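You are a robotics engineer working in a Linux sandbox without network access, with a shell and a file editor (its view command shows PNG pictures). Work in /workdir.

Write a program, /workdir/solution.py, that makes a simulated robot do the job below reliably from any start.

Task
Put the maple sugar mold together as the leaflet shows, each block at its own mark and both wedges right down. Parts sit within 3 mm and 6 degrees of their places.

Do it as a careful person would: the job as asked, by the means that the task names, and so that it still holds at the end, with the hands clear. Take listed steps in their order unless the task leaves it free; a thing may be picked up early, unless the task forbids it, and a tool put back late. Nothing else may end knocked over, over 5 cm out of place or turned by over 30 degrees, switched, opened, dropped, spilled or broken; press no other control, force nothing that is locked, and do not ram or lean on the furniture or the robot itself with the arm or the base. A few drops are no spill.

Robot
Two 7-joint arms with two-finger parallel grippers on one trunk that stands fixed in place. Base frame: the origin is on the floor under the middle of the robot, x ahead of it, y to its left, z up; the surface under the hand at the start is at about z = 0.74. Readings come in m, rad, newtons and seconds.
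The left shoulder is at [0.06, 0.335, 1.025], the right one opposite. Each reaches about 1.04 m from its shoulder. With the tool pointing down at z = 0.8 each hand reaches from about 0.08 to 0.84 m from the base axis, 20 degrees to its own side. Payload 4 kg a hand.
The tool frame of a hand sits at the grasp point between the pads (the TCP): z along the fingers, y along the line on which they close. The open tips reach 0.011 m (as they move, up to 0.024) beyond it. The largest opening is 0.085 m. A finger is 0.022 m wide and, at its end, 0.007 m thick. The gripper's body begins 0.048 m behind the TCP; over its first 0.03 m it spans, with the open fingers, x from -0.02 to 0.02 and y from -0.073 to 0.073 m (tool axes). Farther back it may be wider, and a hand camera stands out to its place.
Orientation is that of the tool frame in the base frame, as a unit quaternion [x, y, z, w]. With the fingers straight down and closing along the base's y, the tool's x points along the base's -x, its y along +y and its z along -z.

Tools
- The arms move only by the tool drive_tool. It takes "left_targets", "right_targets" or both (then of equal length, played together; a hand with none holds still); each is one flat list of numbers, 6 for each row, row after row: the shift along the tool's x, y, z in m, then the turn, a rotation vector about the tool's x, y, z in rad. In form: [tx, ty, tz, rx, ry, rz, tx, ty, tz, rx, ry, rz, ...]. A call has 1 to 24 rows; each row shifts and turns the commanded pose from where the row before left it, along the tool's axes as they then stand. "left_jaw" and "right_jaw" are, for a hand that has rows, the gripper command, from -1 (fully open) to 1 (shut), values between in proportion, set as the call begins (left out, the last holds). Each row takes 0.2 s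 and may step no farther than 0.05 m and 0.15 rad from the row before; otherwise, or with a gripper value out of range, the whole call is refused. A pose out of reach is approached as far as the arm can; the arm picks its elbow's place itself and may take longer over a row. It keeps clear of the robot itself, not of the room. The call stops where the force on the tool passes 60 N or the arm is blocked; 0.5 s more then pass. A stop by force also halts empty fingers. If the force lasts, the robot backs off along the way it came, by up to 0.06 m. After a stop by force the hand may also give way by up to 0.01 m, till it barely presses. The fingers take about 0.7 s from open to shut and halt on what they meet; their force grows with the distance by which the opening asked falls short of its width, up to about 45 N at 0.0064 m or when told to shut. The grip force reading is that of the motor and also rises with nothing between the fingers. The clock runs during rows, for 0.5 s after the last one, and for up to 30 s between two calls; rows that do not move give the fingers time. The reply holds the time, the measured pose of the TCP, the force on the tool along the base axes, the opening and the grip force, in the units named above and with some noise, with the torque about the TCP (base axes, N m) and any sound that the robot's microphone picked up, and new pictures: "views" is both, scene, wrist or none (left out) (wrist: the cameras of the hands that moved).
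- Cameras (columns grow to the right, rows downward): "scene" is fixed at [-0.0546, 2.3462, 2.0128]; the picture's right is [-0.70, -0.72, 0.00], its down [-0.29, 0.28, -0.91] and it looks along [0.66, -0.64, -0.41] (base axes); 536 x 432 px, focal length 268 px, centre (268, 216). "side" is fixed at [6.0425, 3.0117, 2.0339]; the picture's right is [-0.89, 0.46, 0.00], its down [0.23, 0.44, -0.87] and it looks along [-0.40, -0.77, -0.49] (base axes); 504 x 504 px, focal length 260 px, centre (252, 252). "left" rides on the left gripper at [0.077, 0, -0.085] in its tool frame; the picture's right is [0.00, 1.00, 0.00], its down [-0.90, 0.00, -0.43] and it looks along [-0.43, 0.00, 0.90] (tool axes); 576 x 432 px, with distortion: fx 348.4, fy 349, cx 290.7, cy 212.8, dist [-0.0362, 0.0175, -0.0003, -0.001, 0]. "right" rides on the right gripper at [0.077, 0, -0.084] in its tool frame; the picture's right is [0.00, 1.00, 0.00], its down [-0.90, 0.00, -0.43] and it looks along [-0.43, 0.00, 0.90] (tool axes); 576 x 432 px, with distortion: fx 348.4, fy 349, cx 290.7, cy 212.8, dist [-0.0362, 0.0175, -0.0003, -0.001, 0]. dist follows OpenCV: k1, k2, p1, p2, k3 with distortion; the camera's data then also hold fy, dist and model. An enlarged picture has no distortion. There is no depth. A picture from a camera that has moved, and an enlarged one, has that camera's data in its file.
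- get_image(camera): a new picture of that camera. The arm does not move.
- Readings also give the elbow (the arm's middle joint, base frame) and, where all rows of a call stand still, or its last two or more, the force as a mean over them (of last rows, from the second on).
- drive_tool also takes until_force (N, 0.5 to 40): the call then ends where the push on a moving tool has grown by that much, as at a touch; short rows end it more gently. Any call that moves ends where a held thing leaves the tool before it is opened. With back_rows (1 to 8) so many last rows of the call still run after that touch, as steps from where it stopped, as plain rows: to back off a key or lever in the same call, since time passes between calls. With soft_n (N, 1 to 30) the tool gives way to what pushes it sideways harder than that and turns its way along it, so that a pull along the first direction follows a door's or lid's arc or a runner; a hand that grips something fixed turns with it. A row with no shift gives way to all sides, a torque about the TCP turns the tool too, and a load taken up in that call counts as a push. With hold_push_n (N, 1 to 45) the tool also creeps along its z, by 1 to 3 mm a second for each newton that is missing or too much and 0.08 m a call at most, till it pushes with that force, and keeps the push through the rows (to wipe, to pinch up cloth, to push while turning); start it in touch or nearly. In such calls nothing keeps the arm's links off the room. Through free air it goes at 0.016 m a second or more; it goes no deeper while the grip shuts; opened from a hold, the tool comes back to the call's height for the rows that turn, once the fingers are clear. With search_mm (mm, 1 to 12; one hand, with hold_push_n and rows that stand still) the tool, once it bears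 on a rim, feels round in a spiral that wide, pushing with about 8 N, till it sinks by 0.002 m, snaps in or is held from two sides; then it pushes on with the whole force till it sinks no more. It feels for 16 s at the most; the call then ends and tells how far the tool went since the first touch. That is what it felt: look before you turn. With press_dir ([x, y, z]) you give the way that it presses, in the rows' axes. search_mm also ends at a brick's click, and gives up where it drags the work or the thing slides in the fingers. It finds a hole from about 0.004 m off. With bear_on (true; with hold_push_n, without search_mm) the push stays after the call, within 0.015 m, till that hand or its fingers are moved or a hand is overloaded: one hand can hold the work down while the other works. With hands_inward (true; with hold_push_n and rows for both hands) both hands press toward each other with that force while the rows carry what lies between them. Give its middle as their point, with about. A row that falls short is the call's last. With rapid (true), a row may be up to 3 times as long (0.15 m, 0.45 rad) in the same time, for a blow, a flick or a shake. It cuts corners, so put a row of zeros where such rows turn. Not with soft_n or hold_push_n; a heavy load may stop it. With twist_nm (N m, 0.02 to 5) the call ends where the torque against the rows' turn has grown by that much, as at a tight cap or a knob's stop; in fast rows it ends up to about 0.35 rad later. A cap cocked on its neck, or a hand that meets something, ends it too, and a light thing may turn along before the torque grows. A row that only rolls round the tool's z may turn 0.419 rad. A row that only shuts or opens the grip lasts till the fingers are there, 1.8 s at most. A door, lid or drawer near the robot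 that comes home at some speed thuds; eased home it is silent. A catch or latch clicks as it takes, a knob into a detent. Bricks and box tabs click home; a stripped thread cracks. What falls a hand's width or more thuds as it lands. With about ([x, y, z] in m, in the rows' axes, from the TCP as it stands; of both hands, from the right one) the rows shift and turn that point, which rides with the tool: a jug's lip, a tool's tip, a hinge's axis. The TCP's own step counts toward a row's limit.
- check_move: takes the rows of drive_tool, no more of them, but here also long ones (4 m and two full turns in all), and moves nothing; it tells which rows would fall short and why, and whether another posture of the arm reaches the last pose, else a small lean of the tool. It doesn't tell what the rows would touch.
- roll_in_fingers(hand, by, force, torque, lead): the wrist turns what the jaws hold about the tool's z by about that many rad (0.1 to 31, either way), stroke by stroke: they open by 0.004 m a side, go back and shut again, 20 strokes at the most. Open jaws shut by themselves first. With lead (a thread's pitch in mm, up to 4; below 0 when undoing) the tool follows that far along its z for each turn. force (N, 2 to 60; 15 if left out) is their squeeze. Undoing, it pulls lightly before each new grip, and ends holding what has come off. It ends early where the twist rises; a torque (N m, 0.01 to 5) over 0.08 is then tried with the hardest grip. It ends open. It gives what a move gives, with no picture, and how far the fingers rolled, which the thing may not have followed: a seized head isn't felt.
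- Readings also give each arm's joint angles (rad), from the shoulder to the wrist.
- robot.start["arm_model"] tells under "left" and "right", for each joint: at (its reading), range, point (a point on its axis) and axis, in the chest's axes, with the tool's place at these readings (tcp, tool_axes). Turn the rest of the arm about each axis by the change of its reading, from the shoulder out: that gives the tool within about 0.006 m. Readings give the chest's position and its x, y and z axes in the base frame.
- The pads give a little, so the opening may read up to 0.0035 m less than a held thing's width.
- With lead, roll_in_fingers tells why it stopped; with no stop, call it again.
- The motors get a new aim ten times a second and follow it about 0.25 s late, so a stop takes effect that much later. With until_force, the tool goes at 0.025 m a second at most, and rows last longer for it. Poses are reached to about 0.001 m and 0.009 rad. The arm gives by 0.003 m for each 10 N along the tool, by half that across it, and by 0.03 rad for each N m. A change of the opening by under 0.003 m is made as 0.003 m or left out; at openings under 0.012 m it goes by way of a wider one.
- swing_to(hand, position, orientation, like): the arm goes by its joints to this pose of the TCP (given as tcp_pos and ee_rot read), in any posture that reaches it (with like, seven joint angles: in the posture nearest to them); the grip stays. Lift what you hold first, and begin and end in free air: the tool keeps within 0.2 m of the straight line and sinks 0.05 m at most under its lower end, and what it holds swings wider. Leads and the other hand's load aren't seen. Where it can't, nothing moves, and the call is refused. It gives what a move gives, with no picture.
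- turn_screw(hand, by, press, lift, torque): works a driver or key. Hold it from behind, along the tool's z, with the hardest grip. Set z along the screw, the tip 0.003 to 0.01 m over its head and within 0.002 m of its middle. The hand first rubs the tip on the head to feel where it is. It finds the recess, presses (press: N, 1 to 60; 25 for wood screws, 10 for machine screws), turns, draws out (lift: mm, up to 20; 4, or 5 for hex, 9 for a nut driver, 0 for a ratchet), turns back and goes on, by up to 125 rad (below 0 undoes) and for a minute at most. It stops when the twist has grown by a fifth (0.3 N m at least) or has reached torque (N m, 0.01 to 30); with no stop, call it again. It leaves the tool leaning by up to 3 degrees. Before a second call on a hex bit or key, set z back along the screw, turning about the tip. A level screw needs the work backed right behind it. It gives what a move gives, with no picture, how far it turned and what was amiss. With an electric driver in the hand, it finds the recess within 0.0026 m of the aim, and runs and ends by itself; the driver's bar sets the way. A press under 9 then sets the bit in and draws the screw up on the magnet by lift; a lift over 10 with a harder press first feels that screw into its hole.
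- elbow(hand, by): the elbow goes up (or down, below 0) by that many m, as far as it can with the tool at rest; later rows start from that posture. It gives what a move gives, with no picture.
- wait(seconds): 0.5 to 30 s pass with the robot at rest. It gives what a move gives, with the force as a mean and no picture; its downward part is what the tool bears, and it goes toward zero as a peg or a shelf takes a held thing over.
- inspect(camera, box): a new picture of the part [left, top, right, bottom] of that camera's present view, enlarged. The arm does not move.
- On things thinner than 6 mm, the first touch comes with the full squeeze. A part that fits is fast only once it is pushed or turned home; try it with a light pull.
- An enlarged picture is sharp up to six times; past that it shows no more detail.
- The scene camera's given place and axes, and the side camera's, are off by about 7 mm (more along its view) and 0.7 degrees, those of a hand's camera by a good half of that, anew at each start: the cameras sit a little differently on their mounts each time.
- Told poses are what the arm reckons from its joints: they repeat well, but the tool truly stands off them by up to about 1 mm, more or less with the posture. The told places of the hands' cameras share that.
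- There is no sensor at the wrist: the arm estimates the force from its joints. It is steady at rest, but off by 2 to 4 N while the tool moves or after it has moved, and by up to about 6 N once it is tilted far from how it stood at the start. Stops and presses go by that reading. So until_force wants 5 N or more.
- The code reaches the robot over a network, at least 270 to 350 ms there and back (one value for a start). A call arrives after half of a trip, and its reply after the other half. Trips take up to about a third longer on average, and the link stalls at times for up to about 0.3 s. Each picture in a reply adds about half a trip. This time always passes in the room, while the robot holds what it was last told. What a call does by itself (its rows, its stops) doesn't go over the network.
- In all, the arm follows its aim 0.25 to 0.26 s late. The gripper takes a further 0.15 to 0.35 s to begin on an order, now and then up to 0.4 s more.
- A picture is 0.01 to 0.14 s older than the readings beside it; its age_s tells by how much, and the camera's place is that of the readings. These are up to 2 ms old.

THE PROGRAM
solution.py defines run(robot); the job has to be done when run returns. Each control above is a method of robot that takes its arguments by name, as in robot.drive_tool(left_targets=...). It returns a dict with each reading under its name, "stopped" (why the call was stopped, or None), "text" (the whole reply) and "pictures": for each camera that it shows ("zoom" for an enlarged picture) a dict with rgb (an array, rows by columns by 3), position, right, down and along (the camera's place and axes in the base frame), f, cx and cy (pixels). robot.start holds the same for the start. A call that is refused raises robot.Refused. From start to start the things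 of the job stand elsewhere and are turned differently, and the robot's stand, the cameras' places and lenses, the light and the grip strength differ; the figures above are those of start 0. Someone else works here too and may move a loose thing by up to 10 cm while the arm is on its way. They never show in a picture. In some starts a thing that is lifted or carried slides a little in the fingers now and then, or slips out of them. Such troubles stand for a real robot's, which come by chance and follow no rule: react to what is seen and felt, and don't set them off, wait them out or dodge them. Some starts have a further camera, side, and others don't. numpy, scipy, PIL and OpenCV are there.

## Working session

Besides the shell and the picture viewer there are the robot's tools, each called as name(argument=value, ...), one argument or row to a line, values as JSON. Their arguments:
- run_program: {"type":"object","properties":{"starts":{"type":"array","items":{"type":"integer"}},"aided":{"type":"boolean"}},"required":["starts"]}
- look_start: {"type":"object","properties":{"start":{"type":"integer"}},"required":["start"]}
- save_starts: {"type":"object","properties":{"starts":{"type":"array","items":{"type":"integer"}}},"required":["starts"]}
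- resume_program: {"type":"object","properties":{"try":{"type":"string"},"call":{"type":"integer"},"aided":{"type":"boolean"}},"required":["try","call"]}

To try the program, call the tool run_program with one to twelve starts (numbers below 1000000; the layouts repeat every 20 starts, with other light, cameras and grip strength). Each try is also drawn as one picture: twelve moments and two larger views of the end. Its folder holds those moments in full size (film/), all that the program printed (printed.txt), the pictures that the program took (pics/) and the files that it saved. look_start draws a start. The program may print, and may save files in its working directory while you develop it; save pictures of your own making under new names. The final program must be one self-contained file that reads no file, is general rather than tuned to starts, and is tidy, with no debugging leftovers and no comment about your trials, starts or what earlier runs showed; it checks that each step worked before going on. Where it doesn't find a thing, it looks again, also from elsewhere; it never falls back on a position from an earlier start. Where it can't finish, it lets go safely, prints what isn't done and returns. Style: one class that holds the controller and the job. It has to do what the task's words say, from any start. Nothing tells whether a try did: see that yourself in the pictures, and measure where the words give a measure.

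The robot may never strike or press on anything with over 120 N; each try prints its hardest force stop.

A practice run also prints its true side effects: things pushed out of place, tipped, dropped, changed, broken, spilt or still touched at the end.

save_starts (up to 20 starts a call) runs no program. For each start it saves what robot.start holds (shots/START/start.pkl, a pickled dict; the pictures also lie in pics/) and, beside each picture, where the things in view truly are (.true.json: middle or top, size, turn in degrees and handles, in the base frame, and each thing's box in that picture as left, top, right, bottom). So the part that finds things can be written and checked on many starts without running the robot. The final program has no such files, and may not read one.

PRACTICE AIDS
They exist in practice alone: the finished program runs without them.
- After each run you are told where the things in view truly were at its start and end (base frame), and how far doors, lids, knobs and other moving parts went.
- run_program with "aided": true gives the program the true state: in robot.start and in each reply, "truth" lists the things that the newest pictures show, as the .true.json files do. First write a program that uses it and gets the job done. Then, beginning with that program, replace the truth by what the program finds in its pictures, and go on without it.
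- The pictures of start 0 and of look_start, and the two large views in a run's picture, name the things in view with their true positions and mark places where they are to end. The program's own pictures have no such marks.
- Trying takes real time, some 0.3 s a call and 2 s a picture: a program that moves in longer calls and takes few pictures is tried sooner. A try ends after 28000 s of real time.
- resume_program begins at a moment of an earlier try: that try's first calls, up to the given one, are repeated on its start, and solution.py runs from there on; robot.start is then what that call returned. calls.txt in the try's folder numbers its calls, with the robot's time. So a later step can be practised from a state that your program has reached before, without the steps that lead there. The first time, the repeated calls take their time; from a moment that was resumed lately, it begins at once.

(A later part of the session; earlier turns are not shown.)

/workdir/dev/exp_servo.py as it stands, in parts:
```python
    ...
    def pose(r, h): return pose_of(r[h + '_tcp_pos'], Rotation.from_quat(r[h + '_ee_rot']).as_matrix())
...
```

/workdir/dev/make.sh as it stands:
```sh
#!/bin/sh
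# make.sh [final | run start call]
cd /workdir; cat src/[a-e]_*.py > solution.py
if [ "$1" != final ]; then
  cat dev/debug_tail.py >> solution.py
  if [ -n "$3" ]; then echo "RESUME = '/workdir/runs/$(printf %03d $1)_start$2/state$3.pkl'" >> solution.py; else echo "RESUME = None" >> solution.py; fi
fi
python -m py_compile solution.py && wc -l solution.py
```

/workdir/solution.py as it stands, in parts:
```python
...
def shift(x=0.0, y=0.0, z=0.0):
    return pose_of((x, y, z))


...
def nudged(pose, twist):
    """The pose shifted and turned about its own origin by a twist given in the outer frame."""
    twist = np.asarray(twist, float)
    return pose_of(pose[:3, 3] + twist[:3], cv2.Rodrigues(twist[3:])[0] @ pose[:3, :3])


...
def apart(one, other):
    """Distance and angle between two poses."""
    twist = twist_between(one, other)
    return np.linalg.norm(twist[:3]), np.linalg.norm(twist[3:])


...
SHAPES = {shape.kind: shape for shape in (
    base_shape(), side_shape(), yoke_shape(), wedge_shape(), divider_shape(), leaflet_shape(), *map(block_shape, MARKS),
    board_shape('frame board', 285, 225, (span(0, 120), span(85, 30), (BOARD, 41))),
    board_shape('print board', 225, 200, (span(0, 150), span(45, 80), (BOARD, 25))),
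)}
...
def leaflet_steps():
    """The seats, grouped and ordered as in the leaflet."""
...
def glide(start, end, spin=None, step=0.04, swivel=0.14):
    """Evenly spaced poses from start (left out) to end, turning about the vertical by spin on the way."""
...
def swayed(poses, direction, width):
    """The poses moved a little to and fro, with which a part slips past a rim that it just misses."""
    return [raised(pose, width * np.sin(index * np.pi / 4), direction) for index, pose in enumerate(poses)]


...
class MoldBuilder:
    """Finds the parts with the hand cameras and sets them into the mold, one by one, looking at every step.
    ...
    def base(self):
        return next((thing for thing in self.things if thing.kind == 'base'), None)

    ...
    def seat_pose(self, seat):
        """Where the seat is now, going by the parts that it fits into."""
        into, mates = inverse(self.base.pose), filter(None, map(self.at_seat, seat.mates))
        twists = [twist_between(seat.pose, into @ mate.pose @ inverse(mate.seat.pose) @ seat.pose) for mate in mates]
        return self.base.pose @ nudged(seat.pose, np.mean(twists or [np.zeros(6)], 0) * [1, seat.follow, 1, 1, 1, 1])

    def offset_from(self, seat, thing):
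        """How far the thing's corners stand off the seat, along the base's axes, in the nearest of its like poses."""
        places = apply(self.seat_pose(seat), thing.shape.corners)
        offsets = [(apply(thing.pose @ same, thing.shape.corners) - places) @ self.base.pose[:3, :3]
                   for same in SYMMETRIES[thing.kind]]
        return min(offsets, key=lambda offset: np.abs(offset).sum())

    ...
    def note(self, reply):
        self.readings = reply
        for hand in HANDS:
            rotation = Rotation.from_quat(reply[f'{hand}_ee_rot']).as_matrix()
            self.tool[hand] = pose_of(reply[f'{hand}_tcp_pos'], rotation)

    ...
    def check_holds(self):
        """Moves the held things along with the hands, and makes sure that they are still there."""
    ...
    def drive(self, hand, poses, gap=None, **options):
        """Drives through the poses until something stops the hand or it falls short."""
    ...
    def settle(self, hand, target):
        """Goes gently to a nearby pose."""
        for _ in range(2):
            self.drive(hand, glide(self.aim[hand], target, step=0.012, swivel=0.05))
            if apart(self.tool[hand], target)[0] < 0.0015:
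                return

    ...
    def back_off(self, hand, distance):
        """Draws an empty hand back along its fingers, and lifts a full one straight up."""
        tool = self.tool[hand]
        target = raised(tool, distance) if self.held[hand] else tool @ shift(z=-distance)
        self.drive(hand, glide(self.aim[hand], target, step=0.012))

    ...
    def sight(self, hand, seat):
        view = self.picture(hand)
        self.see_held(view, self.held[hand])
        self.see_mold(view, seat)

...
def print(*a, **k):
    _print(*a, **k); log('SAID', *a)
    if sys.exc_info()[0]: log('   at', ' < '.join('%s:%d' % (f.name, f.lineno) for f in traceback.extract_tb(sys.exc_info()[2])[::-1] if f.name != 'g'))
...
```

resume_program(
  try="runs/037_start218",
  call=568,
)

```text
start 218: the program ran to its end; ended at 1087 s after 70 calls; force stops 0; side effects: none; picture: runs/039_start218/film.png
truly, at the start (base frame, m): mold base middle [0.519, -0.066, 0.771], turned 93.0 degrees; tree block middle [0.463, -0.436, 0.76], turned -28.0 degrees; heart block middle [0.489, -0.263, 0.76], turned 118.0 degrees; star block middle [0.495, -0.357, 0.76], turned -93.0 degrees; divider middle [0.6, -0.302, 0.783], turned -93.0 degrees; divider middle [0.598, -0.362, 0.783], turned -93.0 degrees; divider middle [0.595, -0.421, 0.783], turned -93.0 degrees; mold side middle [0.485, 0.25, 0.773], turned -90.0 degrees; yoke middle [0.597, 0.322, 0.773], turned 0.0 degrees; wedge middle [0.66, 0.285, 0.781], turned -90.0 degrees; mold side middle [0.537, 0.25, 0.773], turned 90.0 degrees; yoke middle [0.643, 0.094, 0.768], turned -3.0 degrees; wedge middle [0.66, 0.215, 0.781], turned -90.0 degrees; mold print board middle [0.553, -0.36, 0.752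], turned -93.0 degrees; mold frame board middle [0.575, 0.25, 0.76], turned -90.0 degrees; sugar mold leaflet middle [0.837, -0.108, 0.873], turned -94.0 degrees
truly, at the end (base frame, m): mold base middle [0.408, -0.064, 0.771], turned 91.0 degrees; tree block middle [0.406, -0.122, 0.767], turned 91.0 degrees; heart block middle [0.405, -0.064, 0.767], turned 91.0 degrees; star block middle [0.403, -0.006, 0.767], turned 91.0 degrees; divider middle [0.405, -0.092, 0.788], turned -89.0 degrees; divider middle [0.405, -0.034, 0.788], turned -89.0 degrees; divider middle [0.403, 0.024, 0.788], turned -89.0 degrees; mold side middle [0.442, -0.062, 0.78], turned 92.0 degrees; yoke middle [0.412, -0.176, 0.793], turned 91.0 degrees; wedge middle [0.453, 0.051, 0.804], turned 93.0 degrees; mold side middle [0.368, -0.065, 0.78], turned -89.0 degrees; yoke middle [0.407, 0.05, 0.793], turned 92.0 degrees; wedge middle [0.458, -0.175, 0.804], turned -88.0 degrees; mold print board middle [0.553, -0.359, 0.752], turned -93.0 degrees; battery charger middle [0.46, 0.73, 0.89], turned 90.0 degrees; mold frame board middle [0.575, 0.25, 0.76], turned -90.0 degrees
The mold is put together.
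seated 12 t 1087.3 cpu 12 rail 0.34 edge 0.55
```

```bash
cd /workdir && cat > dev/entry_tail.py <<'EOF'


import pickle
np.set_printoptions(precision=1, suppress=True, linewidth=200)
def run(robot):
    job = MoldBuilder.__new__(MoldBuilder); job.robot = robot
    state, _, _ = pickle.load(open(STATEFILE, 'rb')); vars(job).update(state); job.steps = leaflet_steps()
    seats = {s.name: s for s in itertools.chain(*job.steps)}
    for t in job.things: t.shape = SHAPES[t.kind]; t.seat = t.seat and seats[t.seat.name]
    job.note(robot.wait(seconds=0.5)); job.aim = dict(job.tool); job.check_holds()
    hand, seat = 'left', seats[SEAT]; thing = job.held[hand]; rng = np.random.default_rng(3); R = {k: [] for k in VARIANTS}
    def tool_for(height, x=0, y=0): return shift(*job.base.pose[:3, :3] @ (x, y, height)) @ job.seat_pose(seat) @ inverse(thing.grip)
    for i in range(ROUNDS):
        for name, (step, sway, y) in VARIANTS.items():
            try:
                job.back_off(hand, 0.03)
                job.settle(hand, nudged(tool_for(0.075), rng.normal(size=6) * [.01, .01, .003, .03, .03, .03]))
                job.settle(hand, tool_for(0.058, 0, y)); job.sight(hand, seat)
                job.settle(hand, tool_for(0.046, 0, y)); job.sight(hand, seat)
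            except RuntimeError as e:
                print('stopped', e); break
            b0 = job.base.pose; above, below = tool_for(0.044, 0, y), tool_for(0.0359, 0, y); job.settle(hand, above)
            job.drive(hand, swayed(glide(above, below, step=step), job.base.pose[:3, 0], sway) + glide(below, tool_for(0.034, 0, y), step=0.002), until_force=8)
            try:
                job.sight(hand, seat); o = job.offset_from(seat, thing).mean(0) * 1e3
                R[name].append('.' if o[2] < 37 else 'm')
                if o[2] >= 37: print(name, 'miss', o)
            except RuntimeError as e:
                R[name].append('T')
            R[name][-1] += '*' * bool(apart(b0, job.base.pose)[0] > 0.002)
        else: continue
        break
    for name, r in R.items(): print(name, ''.join(r))
EOF
cat src/[a-e]_*.py dev/entry_tail.py > solution.py; cat >> solution.py <<'EOF'
STATEFILE, SEAT, ROUNDS = '/workdir/dev/s218.pkl', 'star-end wedge', 30
VARIANTS = dict(old=(0.00025, 0.0011, 0.0008), new=(0.000125, 0.0017, 0.0016))
EOF
python -m py_compile solution.py
```

```text
(no output)
```

resume_program(
  try="runs/037_start218",
  call=568,
)

```text
start 218: the program ran to its end; ended at 2450 s after 818 calls; force stops 0; side effects: sm key0 is still touched; picture: runs/040_start218/film.png
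truly, at the start (base frame, m): mold base middle [0.519, -0.066, 0.771], turned 93.0 degrees; tree block middle [0.463, -0.436, 0.76], turned -28.0 degrees; heart block middle [0.489, -0.263, 0.76], turned 118.0 degrees; star block middle [0.495, -0.357, 0.76], turned -93.0 degrees; divider middle [0.6, -0.302, 0.783], turned -93.0 degrees; divider middle [0.598, -0.362, 0.783], turned -93.0 degrees; divider middle [0.595, -0.421, 0.783], turned -93.0 degrees; mold side middle [0.485, 0.25, 0.773], turned -90.0 degrees; yoke middle [0.597, 0.322, 0.773], turned 0.0 degrees; wedge middle [0.66, 0.285, 0.781], turned -90.0 degrees; mold side middle [0.537, 0.25, 0.773], turned 90.0 degrees; yoke middle [0.643, 0.094, 0.768], turned -3.0 degrees; wedge middle [0.66, 0.215, 0.781], turned -90.0 degrees; mold print board middle [0.553, -0.36, 0.752], turned -93.0 degrees; mold frame board middle [0.575, 0.25, 0.76], turned -90.0 degrees; sugar mold leaflet middle [0.837, -0.108, 0.873], turned -94.0 degrees
truly, at the end (base frame, m): mold base middle [0.408, -0.065, 0.771], turned 91.0 degrees; tree block middle [0.406, -0.123, 0.767], turned 91.0 degrees; heart block middle [0.405, -0.065, 0.767], turned 91.0 degrees; star block middle [0.403, -0.007, 0.767], turned 91.0 degrees; divider middle [0.405, -0.094, 0.788], turned -89.0 degrees; divider middle [0.404, -0.036, 0.788], turned -89.0 degrees; divider middle [0.403, 0.022, 0.788], turned -89.0 degrees; mold side middle [0.442, -0.065, 0.78], turned 91.0 degrees; yoke middle [0.412, -0.178, 0.793], turned 91.0 degrees; wedge middle [0.45, 0.049, 0.837], turned -88.0 degrees; mold side middle [0.368, -0.066, 0.78], turned -89.0 degrees; yoke middle [0.406, 0.048, 0.793], turned 91.0 degrees; wedge middle [0.457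, -0.177, 0.804], turned -89.0 degrees; mold frame board middle [0.575, 0.25, 0.76], turned -90.0 degrees; mold print board middle [0.553, -0.359, 0.752], turned -93.0 degrees; sugar mold leaflet middle [0.837, -0.108, 0.873], turned -94.0 degrees
old miss [ 0.5  1.4 40.7]
old miss [ 0.3 -3.3 40.5]
old ...........m.....m............
new ..............................
```

```bash
cd /workdir && dev/make.sh final && (test -d src_v10 || cp -r src src_v10); awk 'length>120' solution.py | head; md5sum solution.py; wc -l solution.py; python -c "import ast;ast.parse(open('solution.py').read())"; tail -30 solution.py
```

```text
1889 solution.py
d2b0d6b4c32ebf5f2a39f2b32b9e2186  solution.py
1889 solution.py

    def clear_hands(self):
        """Puts down whatever is still held, and draws both hands away."""
        for hand in (self.active, OTHER[self.active]):
            for step in (self.put_down, self.lay_down, self.park):
                if self.held[hand] or step == self.park:
                    with suppress(RuntimeError, ValueError, self.robot.Refused):
                        step(hand)

    def build(self):
        """Works on until the mold is whole or setbacks follow each other without end, and says how it stands."""
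        for _ in range(160):
            if self.done or self.setbacks > 11:
                break
            try:
                self.advance()
            except (RuntimeError, ValueError, self.robot.Refused) as trouble:
                print(f'Setback: {trouble}.')
                self.setbacks += 1
                if self.trouble_spot is None:
                    self.trouble_spot = (self.tool[self.active] @ shift(z=0.03))[:3, 3]
                for thing in filter(None, self.held.values()):
                    thing.troubles += 1
        self.clear_hands()
        empty = [seat.name for seat in itertools.chain(*self.steps) if not self.at_seat(seat.name)]
        print('The mold is put together.' if self.done else f'Not done: {", ".join(empty) or "the last check"}.')


def run(robot):
    MoldBuilder(robot).build()
```

run_program(
  starts=[220,221,222,223,224,225,226,227,228,229],
)

```text
start 220: the program ran to its end; ended at 3568 s after 1787 calls; force stops 0; side effects: none; picture: runs/041_start220/film.png
truly, at the start (base frame, m): mold base middle [0.504, -0.006, 0.771], turned -180.0 degrees; tree block middle [0.413, -0.384, 0.749], turned 95.0 degrees; heart block middle [0.522, -0.175, 0.756], turned -85.0 degrees; star block middle [0.525, -0.304, 0.76], turned 45.0 degrees; divider middle [0.61, -0.245, 0.783], turned -90.0 degrees; divider middle [0.61, -0.305, 0.783], turned -90.0 degrees; divider middle [0.61, -0.365, 0.783], turned -90.0 degrees; mold side middle [0.508, 0.32, 0.773], turned -90.0 degrees; yoke middle [0.62, 0.391, 0.773], turned 0.0 degrees; wedge middle [0.683, 0.354, 0.781], turned -90.0 degrees; mold side middle [0.56, 0.32, 0.773], turned 90.0 degrees; yoke middle [0.62, 0.247, 0.773], turned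 0.0 degrees; wedge middle [0.683, 0.284, 0.781], turned -90.0 degrees; mold frame board middle [0.598, 0.32, 0.76], turned -90.0 degrees; mold print board middle [0.565, -0.305, 0.752], turned -90.0 degrees; sugar mold leaflet middle [0.847, 0.077, 0.873], turned -92.0 degrees
truly, at the end (base frame, m): mold base middle [0.525, -0.009, 0.771], turned 180.0 degrees; tree block middle [0.583, -0.013, 0.767], turned 180.0 degrees; heart block middle [0.525, -0.012, 0.767], turned 180.0 degrees; star block middle [0.467, -0.012, 0.767], turned -179.0 degrees; divider middle [0.554, -0.011, 0.788], turned 180.0 degrees; divider middle [0.497, -0.012, 0.788], turned 180.0 degrees; divider middle [0.439, -0.011, 0.788], turned 180.0 degrees; mold side middle [0.525, 0.025, 0.78], turned 180.0 degrees; yoke middle [0.639, -0.008, 0.793], turned 180.0 degrees; wedge middle [0.413, 0.039, 0.804], turned 0.0 degrees; mold side middle [0.525, -0.049, 0.78], turned 0.0 degrees; yoke middle [0.412, -0.008, 0.793], turned 180.0 degrees; wedge middle [0.639, 0.038, 0.804], turned 180.0 degrees; mold print board middle [0.565, -0.305, 0.752], turned -90.0 degrees; mold frame board middle [0.598, 0.32, 0.76], turned -90.0 degrees; battery charger middle [0.46, 0.78, 0.89], turned 90.0 degrees
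Setback: the tree slipped out of the right hand.
Setback: the star is not where it was.
Setback: the heart block does not go in.
Setback: there is no place to put the heart down.
Setback: there is no place to put the heart down.
Setback: there is no place to put the heart down.
Setback: there is no place to put the heart down.
Setback: there is no place to put the heart down.
Setback: the heart slipped out of the left hand.
Setback: no part for the tree block is to be seen.
Setback: the tree had to be put down for a new hold.
Setback: no part for the tree block is to be seen.
Setback: the tree slipped out of the left hand.
Setback: the yoke slipped out of the left hand.
The mold is put together.

start 221: the program ran to its end; ended at 944 s after 565 calls; force stops 0; side effects: none; picture: runs/041_start221/film.png
truly, at the start (base frame, m): mold base middle [0.618, -0.004, 0.771], turned -84.0 degrees; tree block middle [0.438, -0.325, 0.749], turned 3.0 degrees; heart block middle [0.454, -0.191, 0.757], turned -135.0 degrees; star block middle [0.507, -0.305, 0.76], turned -90.0 degrees; divider middle [0.61, -0.245, 0.783], turned -90.0 degrees; divider middle [0.61, -0.305, 0.783], turned -90.0 degrees; divider middle [0.61, -0.365, 0.783], turned -90.0 degrees; mold side middle [0.506, 0.318, 0.773], turned -89.0 degrees; yoke middle [0.617, 0.391, 0.773], turned 1.0 degrees; wedge middle [0.681, 0.355, 0.781], turned -89.0 degrees; mold side middle [0.558, 0.319, 0.773], turned 91.0 degrees; yoke middle [0.619, 0.247, 0.773], turned 1.0 degrees; wedge middle [0.681, 0.285, 0.781], turned -89.0 degrees; mold print board middle [0.565, -0.305, 0.752], turned -90.0 degrees; sugar mold leaflet middle [0.833, -0.091, 0.873], turned -88.0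 degrees; mold frame board middle [0.596, 0.319, 0.76], turned -89.0 degrees
truly, at the end (base frame, m): mold base middle [0.538, -0.003, 0.771], turned -80.0 degrees; tree block middle [0.531, 0.055, 0.767], turned -80.0 degrees; heart block middle [0.541, -0.002, 0.767], turned -81.0 degrees; star block middle [0.551, -0.059, 0.767], turned -80.0 degrees; divider middle [0.556, -0.087, 0.788], turned -80.0 degrees; divider middle [0.535, 0.026, 0.788], turned -81.0 degrees; divider middle [0.546, -0.03, 0.788], turned -81.0 degrees; mold side middle [0.577, 0.004, 0.78], turned 100.0 degrees; yoke middle [0.518, 0.109, 0.793], turned -81.0 degrees; wedge middle [0.51, -0.121, 0.804], turned -81.0 degrees; mold side middle [0.504, -0.008, 0.78], turned -80.0 degrees; yoke middle [0.556, -0.114, 0.793], turned -81.0 degrees; wedge middle [0.472, 0.101, 0.804], turned -81.0 degrees; mold print board middle [0.565, -0.305, 0.752], turned -90.0 degrees; mold frame board middle [0.596, 0.319, 0.76], turned -89.0 degrees; battery charger middle [0.46, 0.78, 0.89], turned 90.0 degrees
Setback: the base is not where it was.
The mold is put together.

start 222: the program ran to its end; ended at 999 s after 575 calls; force stops 0; side effects: none; picture: runs/041_start222/film.png
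truly, at the start (base frame, m): mold base middle [0.583, -0.117, 0.771], turned 179.0 degrees; tree block middle [0.476, -0.469, 0.76], turned 178.0 degrees; heart block middle [0.516, -0.282, 0.757], turned 90.0 degrees; star block middle [0.507, -0.405, 0.76], turned -90.0 degrees; divider middle [0.61, -0.345, 0.783], turned -90.0 degrees; divider middle [0.61, -0.405, 0.783], turned -90.0 degrees; divider middle [0.61, -0.465, 0.783], turned -90.0 degrees; mold side middle [0.485, 0.2, 0.773], turned -90.0 degrees; yoke middle [0.62, 0.337, 0.768], turned -43.0 degrees; wedge middle [0.66, 0.235, 0.781], turned -90.0 degrees; mold side middle [0.537, 0.2, 0.773], turned 90.0 degrees; yoke middle [0.692, 0.076, 0.751], turned -132.0 degrees; wedge middle [0.66, 0.165, 0.781], turned -90.0 degrees; mold print board middle [0.565, -0.405, 0.752], turned -90.0 degrees; mold frame board middle [0.575, 0.2, 0.76], turned -90.0 degrees; sugar mold leaflet middle [0.845, -0.104, 0.873], turned -89.0 degrees
truly, at the end (base frame, m): mold base middle [0.487, -0.062, 0.771], turned 180.0 degrees; tree block middle [0.546, -0.065, 0.767], turned 179.0 degrees; heart block middle [0.488, -0.065, 0.767], turned -180.0 degrees; star block middle [0.43, -0.064, 0.767], turned 180.0 degrees; divider middle [0.517, -0.065, 0.788], turned -180.0 degrees; divider middle [0.459, -0.065, 0.788], turned -180.0 degrees; divider middle [0.401, -0.065, 0.788], turned -180.0 degrees; mold side middle [0.488, -0.102, 0.78], turned 0.0 degrees; yoke middle [0.601, -0.061, 0.793], turned -180.0 degrees; wedge middle [0.601, -0.015, 0.804], turned 0.0 degrees; mold side middle [0.488, -0.027, 0.78], turned 180.0 degrees; yoke middle [0.375, -0.06, 0.793], turned -179.0 degrees; wedge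 middle [0.375, -0.014, 0.804], turned -180.0 degrees; battery charger middle [0.46, 0.68, 0.89], turned 90.0 degrees; mold print board middle [0.565, -0.405, 0.752], turned -90.0 degrees; lamp battery middle [0.63, 0.62, 0.881], turned -86.0 degrees
The mold is put together.

start 223: the program ran to its end; ended at 1042 s after 593 calls; force stops 0; side effects: none; picture: runs/041_start223/film.png
truly, at the start (base frame, m): mold base middle [0.565, -0.118, 0.771], turned -19.0 degrees; tree block middle [0.47, -0.457, 0.749], turned -126.0 degrees; heart block middle [0.572, -0.318, 0.76], turned -166.0 degrees; star block middle [0.557, -0.405, 0.76], turned -90.0 degrees; divider middle [0.66, -0.345, 0.783], turned -90.0 degrees; divider middle [0.66, -0.405, 0.783], turned -90.0 degrees; divider middle [0.66, -0.465, 0.783], turned -90.0 degrees; mold side middle [0.552, 0.207, 0.773], turned -88.0 degrees; yoke middle [0.647, 0.313, 0.768], turned -174.0 degrees; wedge middle [0.725, 0.249, 0.781], turned -88.0 degrees; mold side middle [0.604, 0.209, 0.773], turned 92.0 degrees; yoke middle [0.666, 0.139, 0.773], turned 2.0 degrees; wedge middle [0.728, 0.179, 0.781], turned -88.0 degrees; mold frame board middle [0.642, 0.211, 0.76], turned -88.0 degrees; mold print board middle [0.615, -0.405, 0.752], turned -90.0 degrees; sugar mold leaflet middle [0.855, -0.182, 0.873], turned -89.0 degrees
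truly, at the end (base frame, m): mold base middle [0.456, -0.038, 0.771], turned -20.0 degrees; tree block middle [0.402, -0.016, 0.767], turned -20.0 degrees; heart block middle [0.457, -0.035, 0.767], turned -20.0 degrees; star block middle [0.512, -0.055, 0.767], turned -20.0 degrees; divider middle [0.539, -0.065, 0.788], turned -20.0 degrees; divider middle [0.43, -0.025, 0.788], turned -20.0 degrees; divider middle [0.484, -0.045, 0.788], turned -20.0 degrees; mold side middle [0.469, 0.0, 0.78], turned 160.0 degrees; yoke middle [0.561, -0.078, 0.793], turned -21.0 degrees; wedge middle [0.544, -0.121, 0.804], turned 161.0 degrees; mold side middle [0.444, -0.07, 0.78], turned -20.0 degrees; yoke middle [0.349, 0.0, 0.793], turned -20.0 degrees; wedge middle [0.332, -0.044, 0.804], turned -20.0 degrees; battery charger middle [0.51, 0.68, 0.89], turned 90.0 degrees; mold print board middle [0.615, -0.405, 0.752], turned -90.0 degrees; lamp battery middle [0.68, 0.62, 0.881], turned -86.0 degrees
Setback: the star slipped out of the right hand.
The mold is put together.

start 224: the program ran to its end; ended at 944 s after 560 calls; force stops 0; side effects: none; picture: runs/041_start224/film.png
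truly, at the start (base frame, m): mold base middle [0.734, 0.082, 0.771], turned 89.0 degrees; tree block middle [0.523, -0.265, 0.749], turned 60.0 degrees; heart block middle [0.566, -0.115, 0.76], turned 157.0 degrees; star block middle [0.607, -0.205, 0.76], turned -90.0 degrees; divider middle [0.71, -0.145, 0.783], turned -90.0 degrees; divider middle [0.71, -0.205, 0.783], turned -90.0 degrees; divider middle [0.71, -0.265, 0.783], turned -90.0 degrees; mold side middle [0.582, 0.403, 0.773], turned -90.0 degrees; yoke middle [0.753, 0.544, 0.768], turned 34.0 degrees; wedge middle [0.757, 0.436, 0.781], turned -90.0 degrees; mold side middle [0.634, 0.402, 0.773], turned 90.0 degrees; yoke middle [0.731, 0.278, 0.773], turned 108.0 degrees; wedge middle [0.757, 0.366, 0.781], turned -90.0 degrees; mold print board middle [0.665, -0.205, 0.752], turned -90.0 degrees; mold frame board middle [0.672, 0.402, 0.76], turned -90.0 degrees
truly, at the end (base frame, m): mold base middle [0.483, 0.094, 0.771], turned 97.0 degrees; tree block middle [0.488, 0.036, 0.767], turned 97.0 degrees; heart block middle [0.48, 0.094, 0.767], turned 97.0 degrees; star block middle [0.473, 0.152, 0.767], turned 97.0 degrees; divider middle [0.485, 0.065, 0.788], turned -83.0 degrees; divider middle [0.478, 0.123, 0.788], turned -83.0 degrees; divider middle [0.47, 0.18, 0.788], turned 97.0 degrees; mold side middle [0.518, 0.099, 0.78], turned 97.0 degrees; yoke middle [0.471, 0.207, 0.793], turned 97.0 degrees; wedge middle [0.544, -0.012, 0.804], turned -83.0 degrees; mold side middle [0.444, 0.089, 0.78], turned -83.0 degrees; yoke middle [0.498, -0.018, 0.793], turned 97.0 degrees; wedge middle [0.516, 0.213, 0.804], turned -83.0 degrees; mold frame board middle [0.672, 0.402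, 0.76], turned -90.0 degrees
Setback: the plain-edge side does not sit right.
The mold is put together.

start 225: the program ran to its end; ended at 899 s after 526 calls; force stops 0; side effects: none; picture: runs/041_start225/film.png
truly, at the start (base frame, m): mold base middle [0.571, -0.023, 0.771], turned -121.0 degrees; tree block middle [0.477, -0.336, 0.749], turned -53.0 degrees; heart block middle [0.557, -0.231, 0.76], turned -90.0 degrees; star block middle [0.557, -0.305, 0.76], turned -90.0 degrees; divider middle [0.66, -0.245, 0.783], turned -90.0 degrees; divider middle [0.66, -0.305, 0.783], turned -90.0 degrees; divider middle [0.66, -0.365, 0.783], turned -90.0 degrees; mold side middle [0.541, 0.339, 0.773], turned -100.0 degrees; yoke middle [0.739, 0.446, 0.768], turned -34.0 degrees; mold side middle [0.611, 0.433, 0.773], turned 71.0 degrees; yoke middle [0.639, 0.249, 0.773], turned -10.0 degrees; wedge middle [0.708, 0.275, 0.781], turned -100.0 degrees; mold print board middle [0.615, -0.305, 0.752], turned -90.0 degrees; mold frame board middle [0.63, 0.324, 0.76], turned -100.0 degrees
truly, at the end (base frame, m): mold base middle [0.572, -0.02, 0.771], turned -121.0 degrees; tree block middle [0.605, 0.028, 0.767], turned -121.0 degrees; heart block middle [0.574, -0.021, 0.767], turned -121.0 degrees; star block middle [0.545, -0.071, 0.767], turned -121.0 degrees; divider middle [0.531, -0.096, 0.788], turned -121.0 degrees; divider middle [0.591, 0.004, 0.788], turned 59.0 degrees; divider middle [0.56, -0.046, 0.788], turned 59.0 degrees; mold side middle [0.607, -0.04, 0.78], turned 59.0 degrees; yoke middle [0.514, -0.116, 0.793], turned -121.0 degrees; wedge middle [0.59, 0.102, 0.804], turned -122.0 degrees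; mold side middle [0.543, -0.002, 0.78], turned -121.0 degrees; yoke middle [0.63, 0.078, 0.793], turned -122.0 degrees; wedge middle [0.474, -0.092, 0.804], turned -121.0 degrees; mold print board middle [0.615, -0.305, 0.752], turned -90.0 degrees; mold frame board middle [0.63, 0.324, 0.76], turned -100.0 degrees; battery charger middle [0.51, 0.78, 0.89], turned 90.0 degrees
The mold is put together.

start 226: the program ran to its end; ended at 964 s after 542 calls; force stops 0; side effects: none; picture: runs/041_start226/film.png
truly, at the start (base frame, m): mold base middle [0.57, -0.019, 0.771], turned 17.0 degrees; tree block middle [0.465, -0.33, 0.749], turned 5.0 degrees; heart block middle [0.521, -0.218, 0.76], turned 20.0 degrees; star block middle [0.557, -0.305, 0.76], turned -90.0 degrees; divider middle [0.66, -0.245, 0.783], turned -90.0 degrees; divider middle [0.66, -0.305, 0.783], turned -90.0 degrees; divider middle [0.66, -0.365, 0.783], turned -90.0 degrees; mold side middle [0.56, 0.311, 0.773], turned -93.0 degrees; yoke middle [0.676, 0.377, 0.773], turned -3.0 degrees; wedge middle [0.737, 0.337, 0.781], turned -93.0 degrees; mold side middle [0.637, 0.306, 0.773], turned -94.0 degrees; yoke middle [0.669, 0.233, 0.773], turned -3.0 degrees; wedge middle [0.734, 0.267, 0.781], turned -93.0 degrees; mold print board middle [0.615, -0.305, 0.752], turned -90.0 degrees; mold frame board middle [0.65, 0.306, 0.76], turned -93.0 degrees
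truly, at the end (base frame, m): mold base middle [0.519, 0.004, 0.771], turned 20.0 degrees; tree block middle [0.464, -0.012, 0.767], turned 20.0 degrees; heart block middle [0.518, 0.008, 0.767], turned 20.0 degrees; star block middle [0.572, 0.027, 0.767], turned 20.0 degrees; divider middle [0.599, 0.038, 0.788], turned -160.0 degrees; divider middle [0.491, -0.002, 0.788], turned 20.0 degrees; divider middle [0.545, 0.017, 0.788], turned -160.0 degrees; mold side middle [0.53, -0.028, 0.78], turned 20.0 degrees; yoke middle [0.413, -0.036, 0.793], turned 20.0 degrees; wedge middle [0.429, -0.08, 0.804], turned -160.0 degrees; mold side middle [0.505, 0.042, 0.78], turned -160.0 degrees; yoke middle [0.625, 0.042, 0.793], turned 20.0 degrees; wedge middle [0.64, -0.001, 0.804], turned -160.0 degrees; mold print board middle [0.615, -0.305, 0.752], turned -90.0 degrees; battery charger middle [0.51, 0.78, 0.89], turned 90.0 degrees; mold frame board middle [0.65, 0.306, 0.76], turned -93.0 degrees
The mold is put together.

start 227: the program ran to its end; ended at 970 s after 556 calls; force stops 0; side effects: none; picture: runs/041_start227/film.png
truly, at the start (base frame, m): mold base middle [0.566, -0.009, 0.771], turned -19.0 degrees; tree block middle [0.426, -0.399, 0.749], turned -59.0 degrees; heart block middle [0.485, -0.225, 0.759], turned 155.0 degrees; star block middle [0.488, -0.305, 0.759], turned -9.0 degrees; divider middle [0.638, -0.236, 0.783], turned -89.0 degrees; divider middle [0.639, -0.296, 0.783], turned -89.0 degrees; divider middle [0.64, -0.356, 0.783], turned -89.0 degrees; mold side middle [0.497, 0.299, 0.773], turned -90.0 degrees; yoke middle [0.69, 0.429, 0.762], turned 27.0 degrees; wedge middle [0.672, 0.336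, 0.781], turned -90.0 degrees; mold side middle [0.549, 0.3, 0.773], turned 90.0 degrees; yoke middle [0.609, 0.228, 0.773], turned 0.0 degrees; wedge middle [0.672, 0.266, 0.781], turned -90.0 degrees; mold print board middle [0.594, -0.296, 0.752], turned -89.0 degrees; mold frame board middle [0.587, 0.3, 0.76], turned -90.0 degrees; sugar mold leaflet middle [0.853, -0.111, 0.873], turned -90.0 degrees
truly, at the end (base frame, m): mold base middle [0.508, 0.02, 0.771], turned -14.0 degrees; tree block middle [0.453, 0.037, 0.767], turned -14.0 degrees; heart block middle [0.509, 0.023, 0.767], turned -14.0 degrees; star block middle [0.566, 0.009, 0.767], turned -14.0 degrees; divider middle [0.594, 0.002, 0.788], turned -14.0 degrees; divider middle [0.481, 0.03, 0.788], turned -14.0 degrees; divider middle [0.538, 0.016, 0.788], turned -14.0 degrees; mold side middle [0.5, -0.013, 0.78], turned -14.0 degrees; yoke middle [0.618, -0.01, 0.793], turned -15.0 degrees; wedge middle [0.387, 0.001, 0.804], turned 168.0 degrees; mold side middle [0.519, 0.058, 0.78], turned 166.0 degrees; yoke middle [0.399, 0.046, 0.793], turned -15.0 degrees; wedge middle [0.606, -0.054, 0.804], turned -14.0 degrees; mold frame board middle [0.587, 0.3, 0.76], turned -90.0 degrees; mold print board middle [0.594, -0.296, 0.752], turned -89.0 degrees; battery charger middle [0.46, 0.78, 0.89], turned 90.0 degrees
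The mold is put together.

start 228: the program ran to its end; ended at 922 s after 541 calls; force stops 0; side effects: none; picture: runs/041_start228/film.png
truly, at the start (base frame, m): mold base middle [0.573, 0.054, 0.771], turned -174.0 degrees; tree block middle [0.553, -0.329, 0.76], turned -96.0 degrees; heart block middle [0.568, -0.132, 0.758], turned -106.0 degrees; star block middle [0.547, -0.246, 0.76], turned -90.0 degrees; divider middle [0.678, -0.199, 0.783], turned -92.0 degrees; divider middle [0.676, -0.259, 0.783], turned -92.0 degrees; divider middle [0.674, -0.319, 0.783], turned -92.0 degrees; mold side middle [0.533, 0.378, 0.773], turned -91.0 degrees; yoke middle [0.735, 0.474, 0.768], turned 117.0 degrees; wedge middle [0.709, 0.409, 0.781], turned -91.0 degrees; mold side middle [0.585, 0.377, 0.773], turned 89.0 degrees; yoke middle [0.676, 0.224, 0.768], turned -43.0 degrees; wedge middle [0.707, 0.339, 0.781], turned -91.0 degrees; mold frame board middle [0.623, 0.376, 0.76], turned -91.0 degrees; mold print board middle [0.631, -0.258, 0.752], turned -92.0 degrees
truly, at the end (base frame, m): mold base middle [0.53, 0.043, 0.771], turned -173.0 degrees; tree block middle [0.588, 0.047, 0.767], turned -173.0 degrees; heart block middle [0.53, 0.04, 0.767], turned -173.0 degrees; star block middle [0.473, 0.032, 0.767], turned -173.0 degrees; divider middle [0.445, 0.03, 0.788], turned -173.0 degrees; divider middle [0.501, 0.037, 0.788], turned -173.0 degrees; divider middle [0.559, 0.044, 0.788], turned -173.0 degrees; mold side middle [0.535, 0.004, 0.78], turned 7.0 degrees; yoke middle [0.418, 0.03, 0.793], turned -173.0 degrees; wedge middle [0.412, 0.076, 0.804], turned -173.0 degrees; mold side middle [0.526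, 0.077, 0.78], turned -173.0 degrees; yoke middle [0.643, 0.058, 0.793], turned -173.0 degrees; wedge middle [0.636, 0.105, 0.804], turned 7.0 degrees; mold frame board middle [0.623, 0.376, 0.76], turned -91.0 degrees; mold print board middle [0.631, -0.258, 0.752], turned -92.0 degrees; battery charger middle [0.51, 0.83, 0.89], turned 90.0 degrees
The mold is put together.

start 229: the program ran to its end; ended at 974 s after 566 calls; force stops 0; side effects: none; picture: runs/041_start229/film.png
truly, at the start (base frame, m): mold base middle [0.669, -0.018, 0.771], turned 163.0 degrees; tree block middle [0.525, -0.383, 0.749], turned 110.0 degrees; heart block middle [0.553, -0.202, 0.757], turned 96.0 degrees; star block middle [0.574, -0.273, 0.76], turned -114.0 degrees; divider middle [0.714, -0.237, 0.783], turned -85.0 degrees; divider middle [0.718, -0.296, 0.783], turned -85.0 degrees; divider middle [0.723, -0.356, 0.783], turned -85.0 degrees; mold side middle [0.58, 0.309, 0.773], turned -92.0 degrees; yoke middle [0.743, 0.432, 0.768], turned 150.0 degrees; wedge middle [0.757, 0.337, 0.781], turned -92.0 degrees; mold side middle [0.632, 0.307, 0.773], turned 88.0 degrees; yoke middle [0.75, 0.151, 0.768], turned -124.0 degrees; wedge middle [0.754, 0.267, 0.781], turned -92.0 degrees; mold frame board middle [0.67, 0.305, 0.76], turned -92.0 degrees; mold print board middle [0.674, -0.3, 0.752], turned -85.0 degrees
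truly, at the end (base frame, m): mold base middle [0.531, 0.041, 0.771], turned 164.0 degrees; tree block middle [0.586, 0.022, 0.767], turned 164.0 degrees; heart block middle [0.53, 0.038, 0.767], turned 164.0 degrees; star block middle [0.474, 0.054, 0.767], turned 164.0 degrees; divider middle [0.558, 0.03, 0.788], turned -16.0 degrees; divider middle [0.447, 0.062, 0.788], turned -16.0 degrees; divider middle [0.502, 0.045, 0.788], turned -16.0 degrees; mold side middle [0.54, 0.074, 0.78], turned 164.0 degrees; yoke middle [0.64, 0.011, 0.793], turned 164.0 degrees; wedge middle [0.435, 0.117, 0.804], turned -16.0 degrees; mold side middle [0.521, 0.002, 0.78], turned -16.0 degrees; yoke middle [0.423, 0.073, 0.793], turned 164.0 degrees; wedge middle [0.654, 0.055, 0.804], turned 164.0 degrees; battery charger middle [0.56, 0.78, 0.89], turned 90.0 degrees; mold print board middle [0.674, -0.3, 0.752], turned -85.0 degrees; mold frame board middle [0.67, 0.305, 0.76], turned -92.0 degrees
Setback: the wedge could not be gripped where it lay.
The mold is put together.
```

```bash
cd /workdir && md5sum solution.py && awk 'length>120' solution.py | wc -l && ls runs | tail -12 && ls runs/041_start220 && ls runs/041_start220/film && cat runs/041_start220/printed.txt && grep -n "open(\|pickle\|truth\|imwrite\|\.save(" solution.py | head
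```

```text
d2b0d6b4c32ebf5f2a39f2b32b9e2186  solution.py
0
039_start218
040_start218
041_start220
041_start221
041_start222
041_start223
041_start224
041_start225
041_start226
041_start227
041_start228
041_start229
calls.txt
film
film.png
pics
printed.txt
solution.py
00_0s.png
01_49s.png
02_128s.png
03_279s.png
04_500s.png
05_820s.png
06_1285s.png
07_1608s.png
08_2013s.png
09_2476s.png
10_3044s.png
11_3568s.png
Setback: the tree slipped out of the right hand.
Setback: the star is not where it was.
Setback: the heart block does not go in.
Setback: there is no place to put the heart down.
Setback: there is no place to put the heart down.
Setback: there is no place to put the heart down.
Setback: there is no place to put the heart down.
Setback: there is no place to put the heart down.
Setback: the heart slipped out of the left hand.
Setback: no part for the tree block is to be seen.
Setback: the tree had to be put down for a new hold.
Setback: no part for the tree block is to be seen.
Setback: the tree slipped out of the left hand.
Setback: the yoke slipped out of the left hand.
The mold is put together.
```

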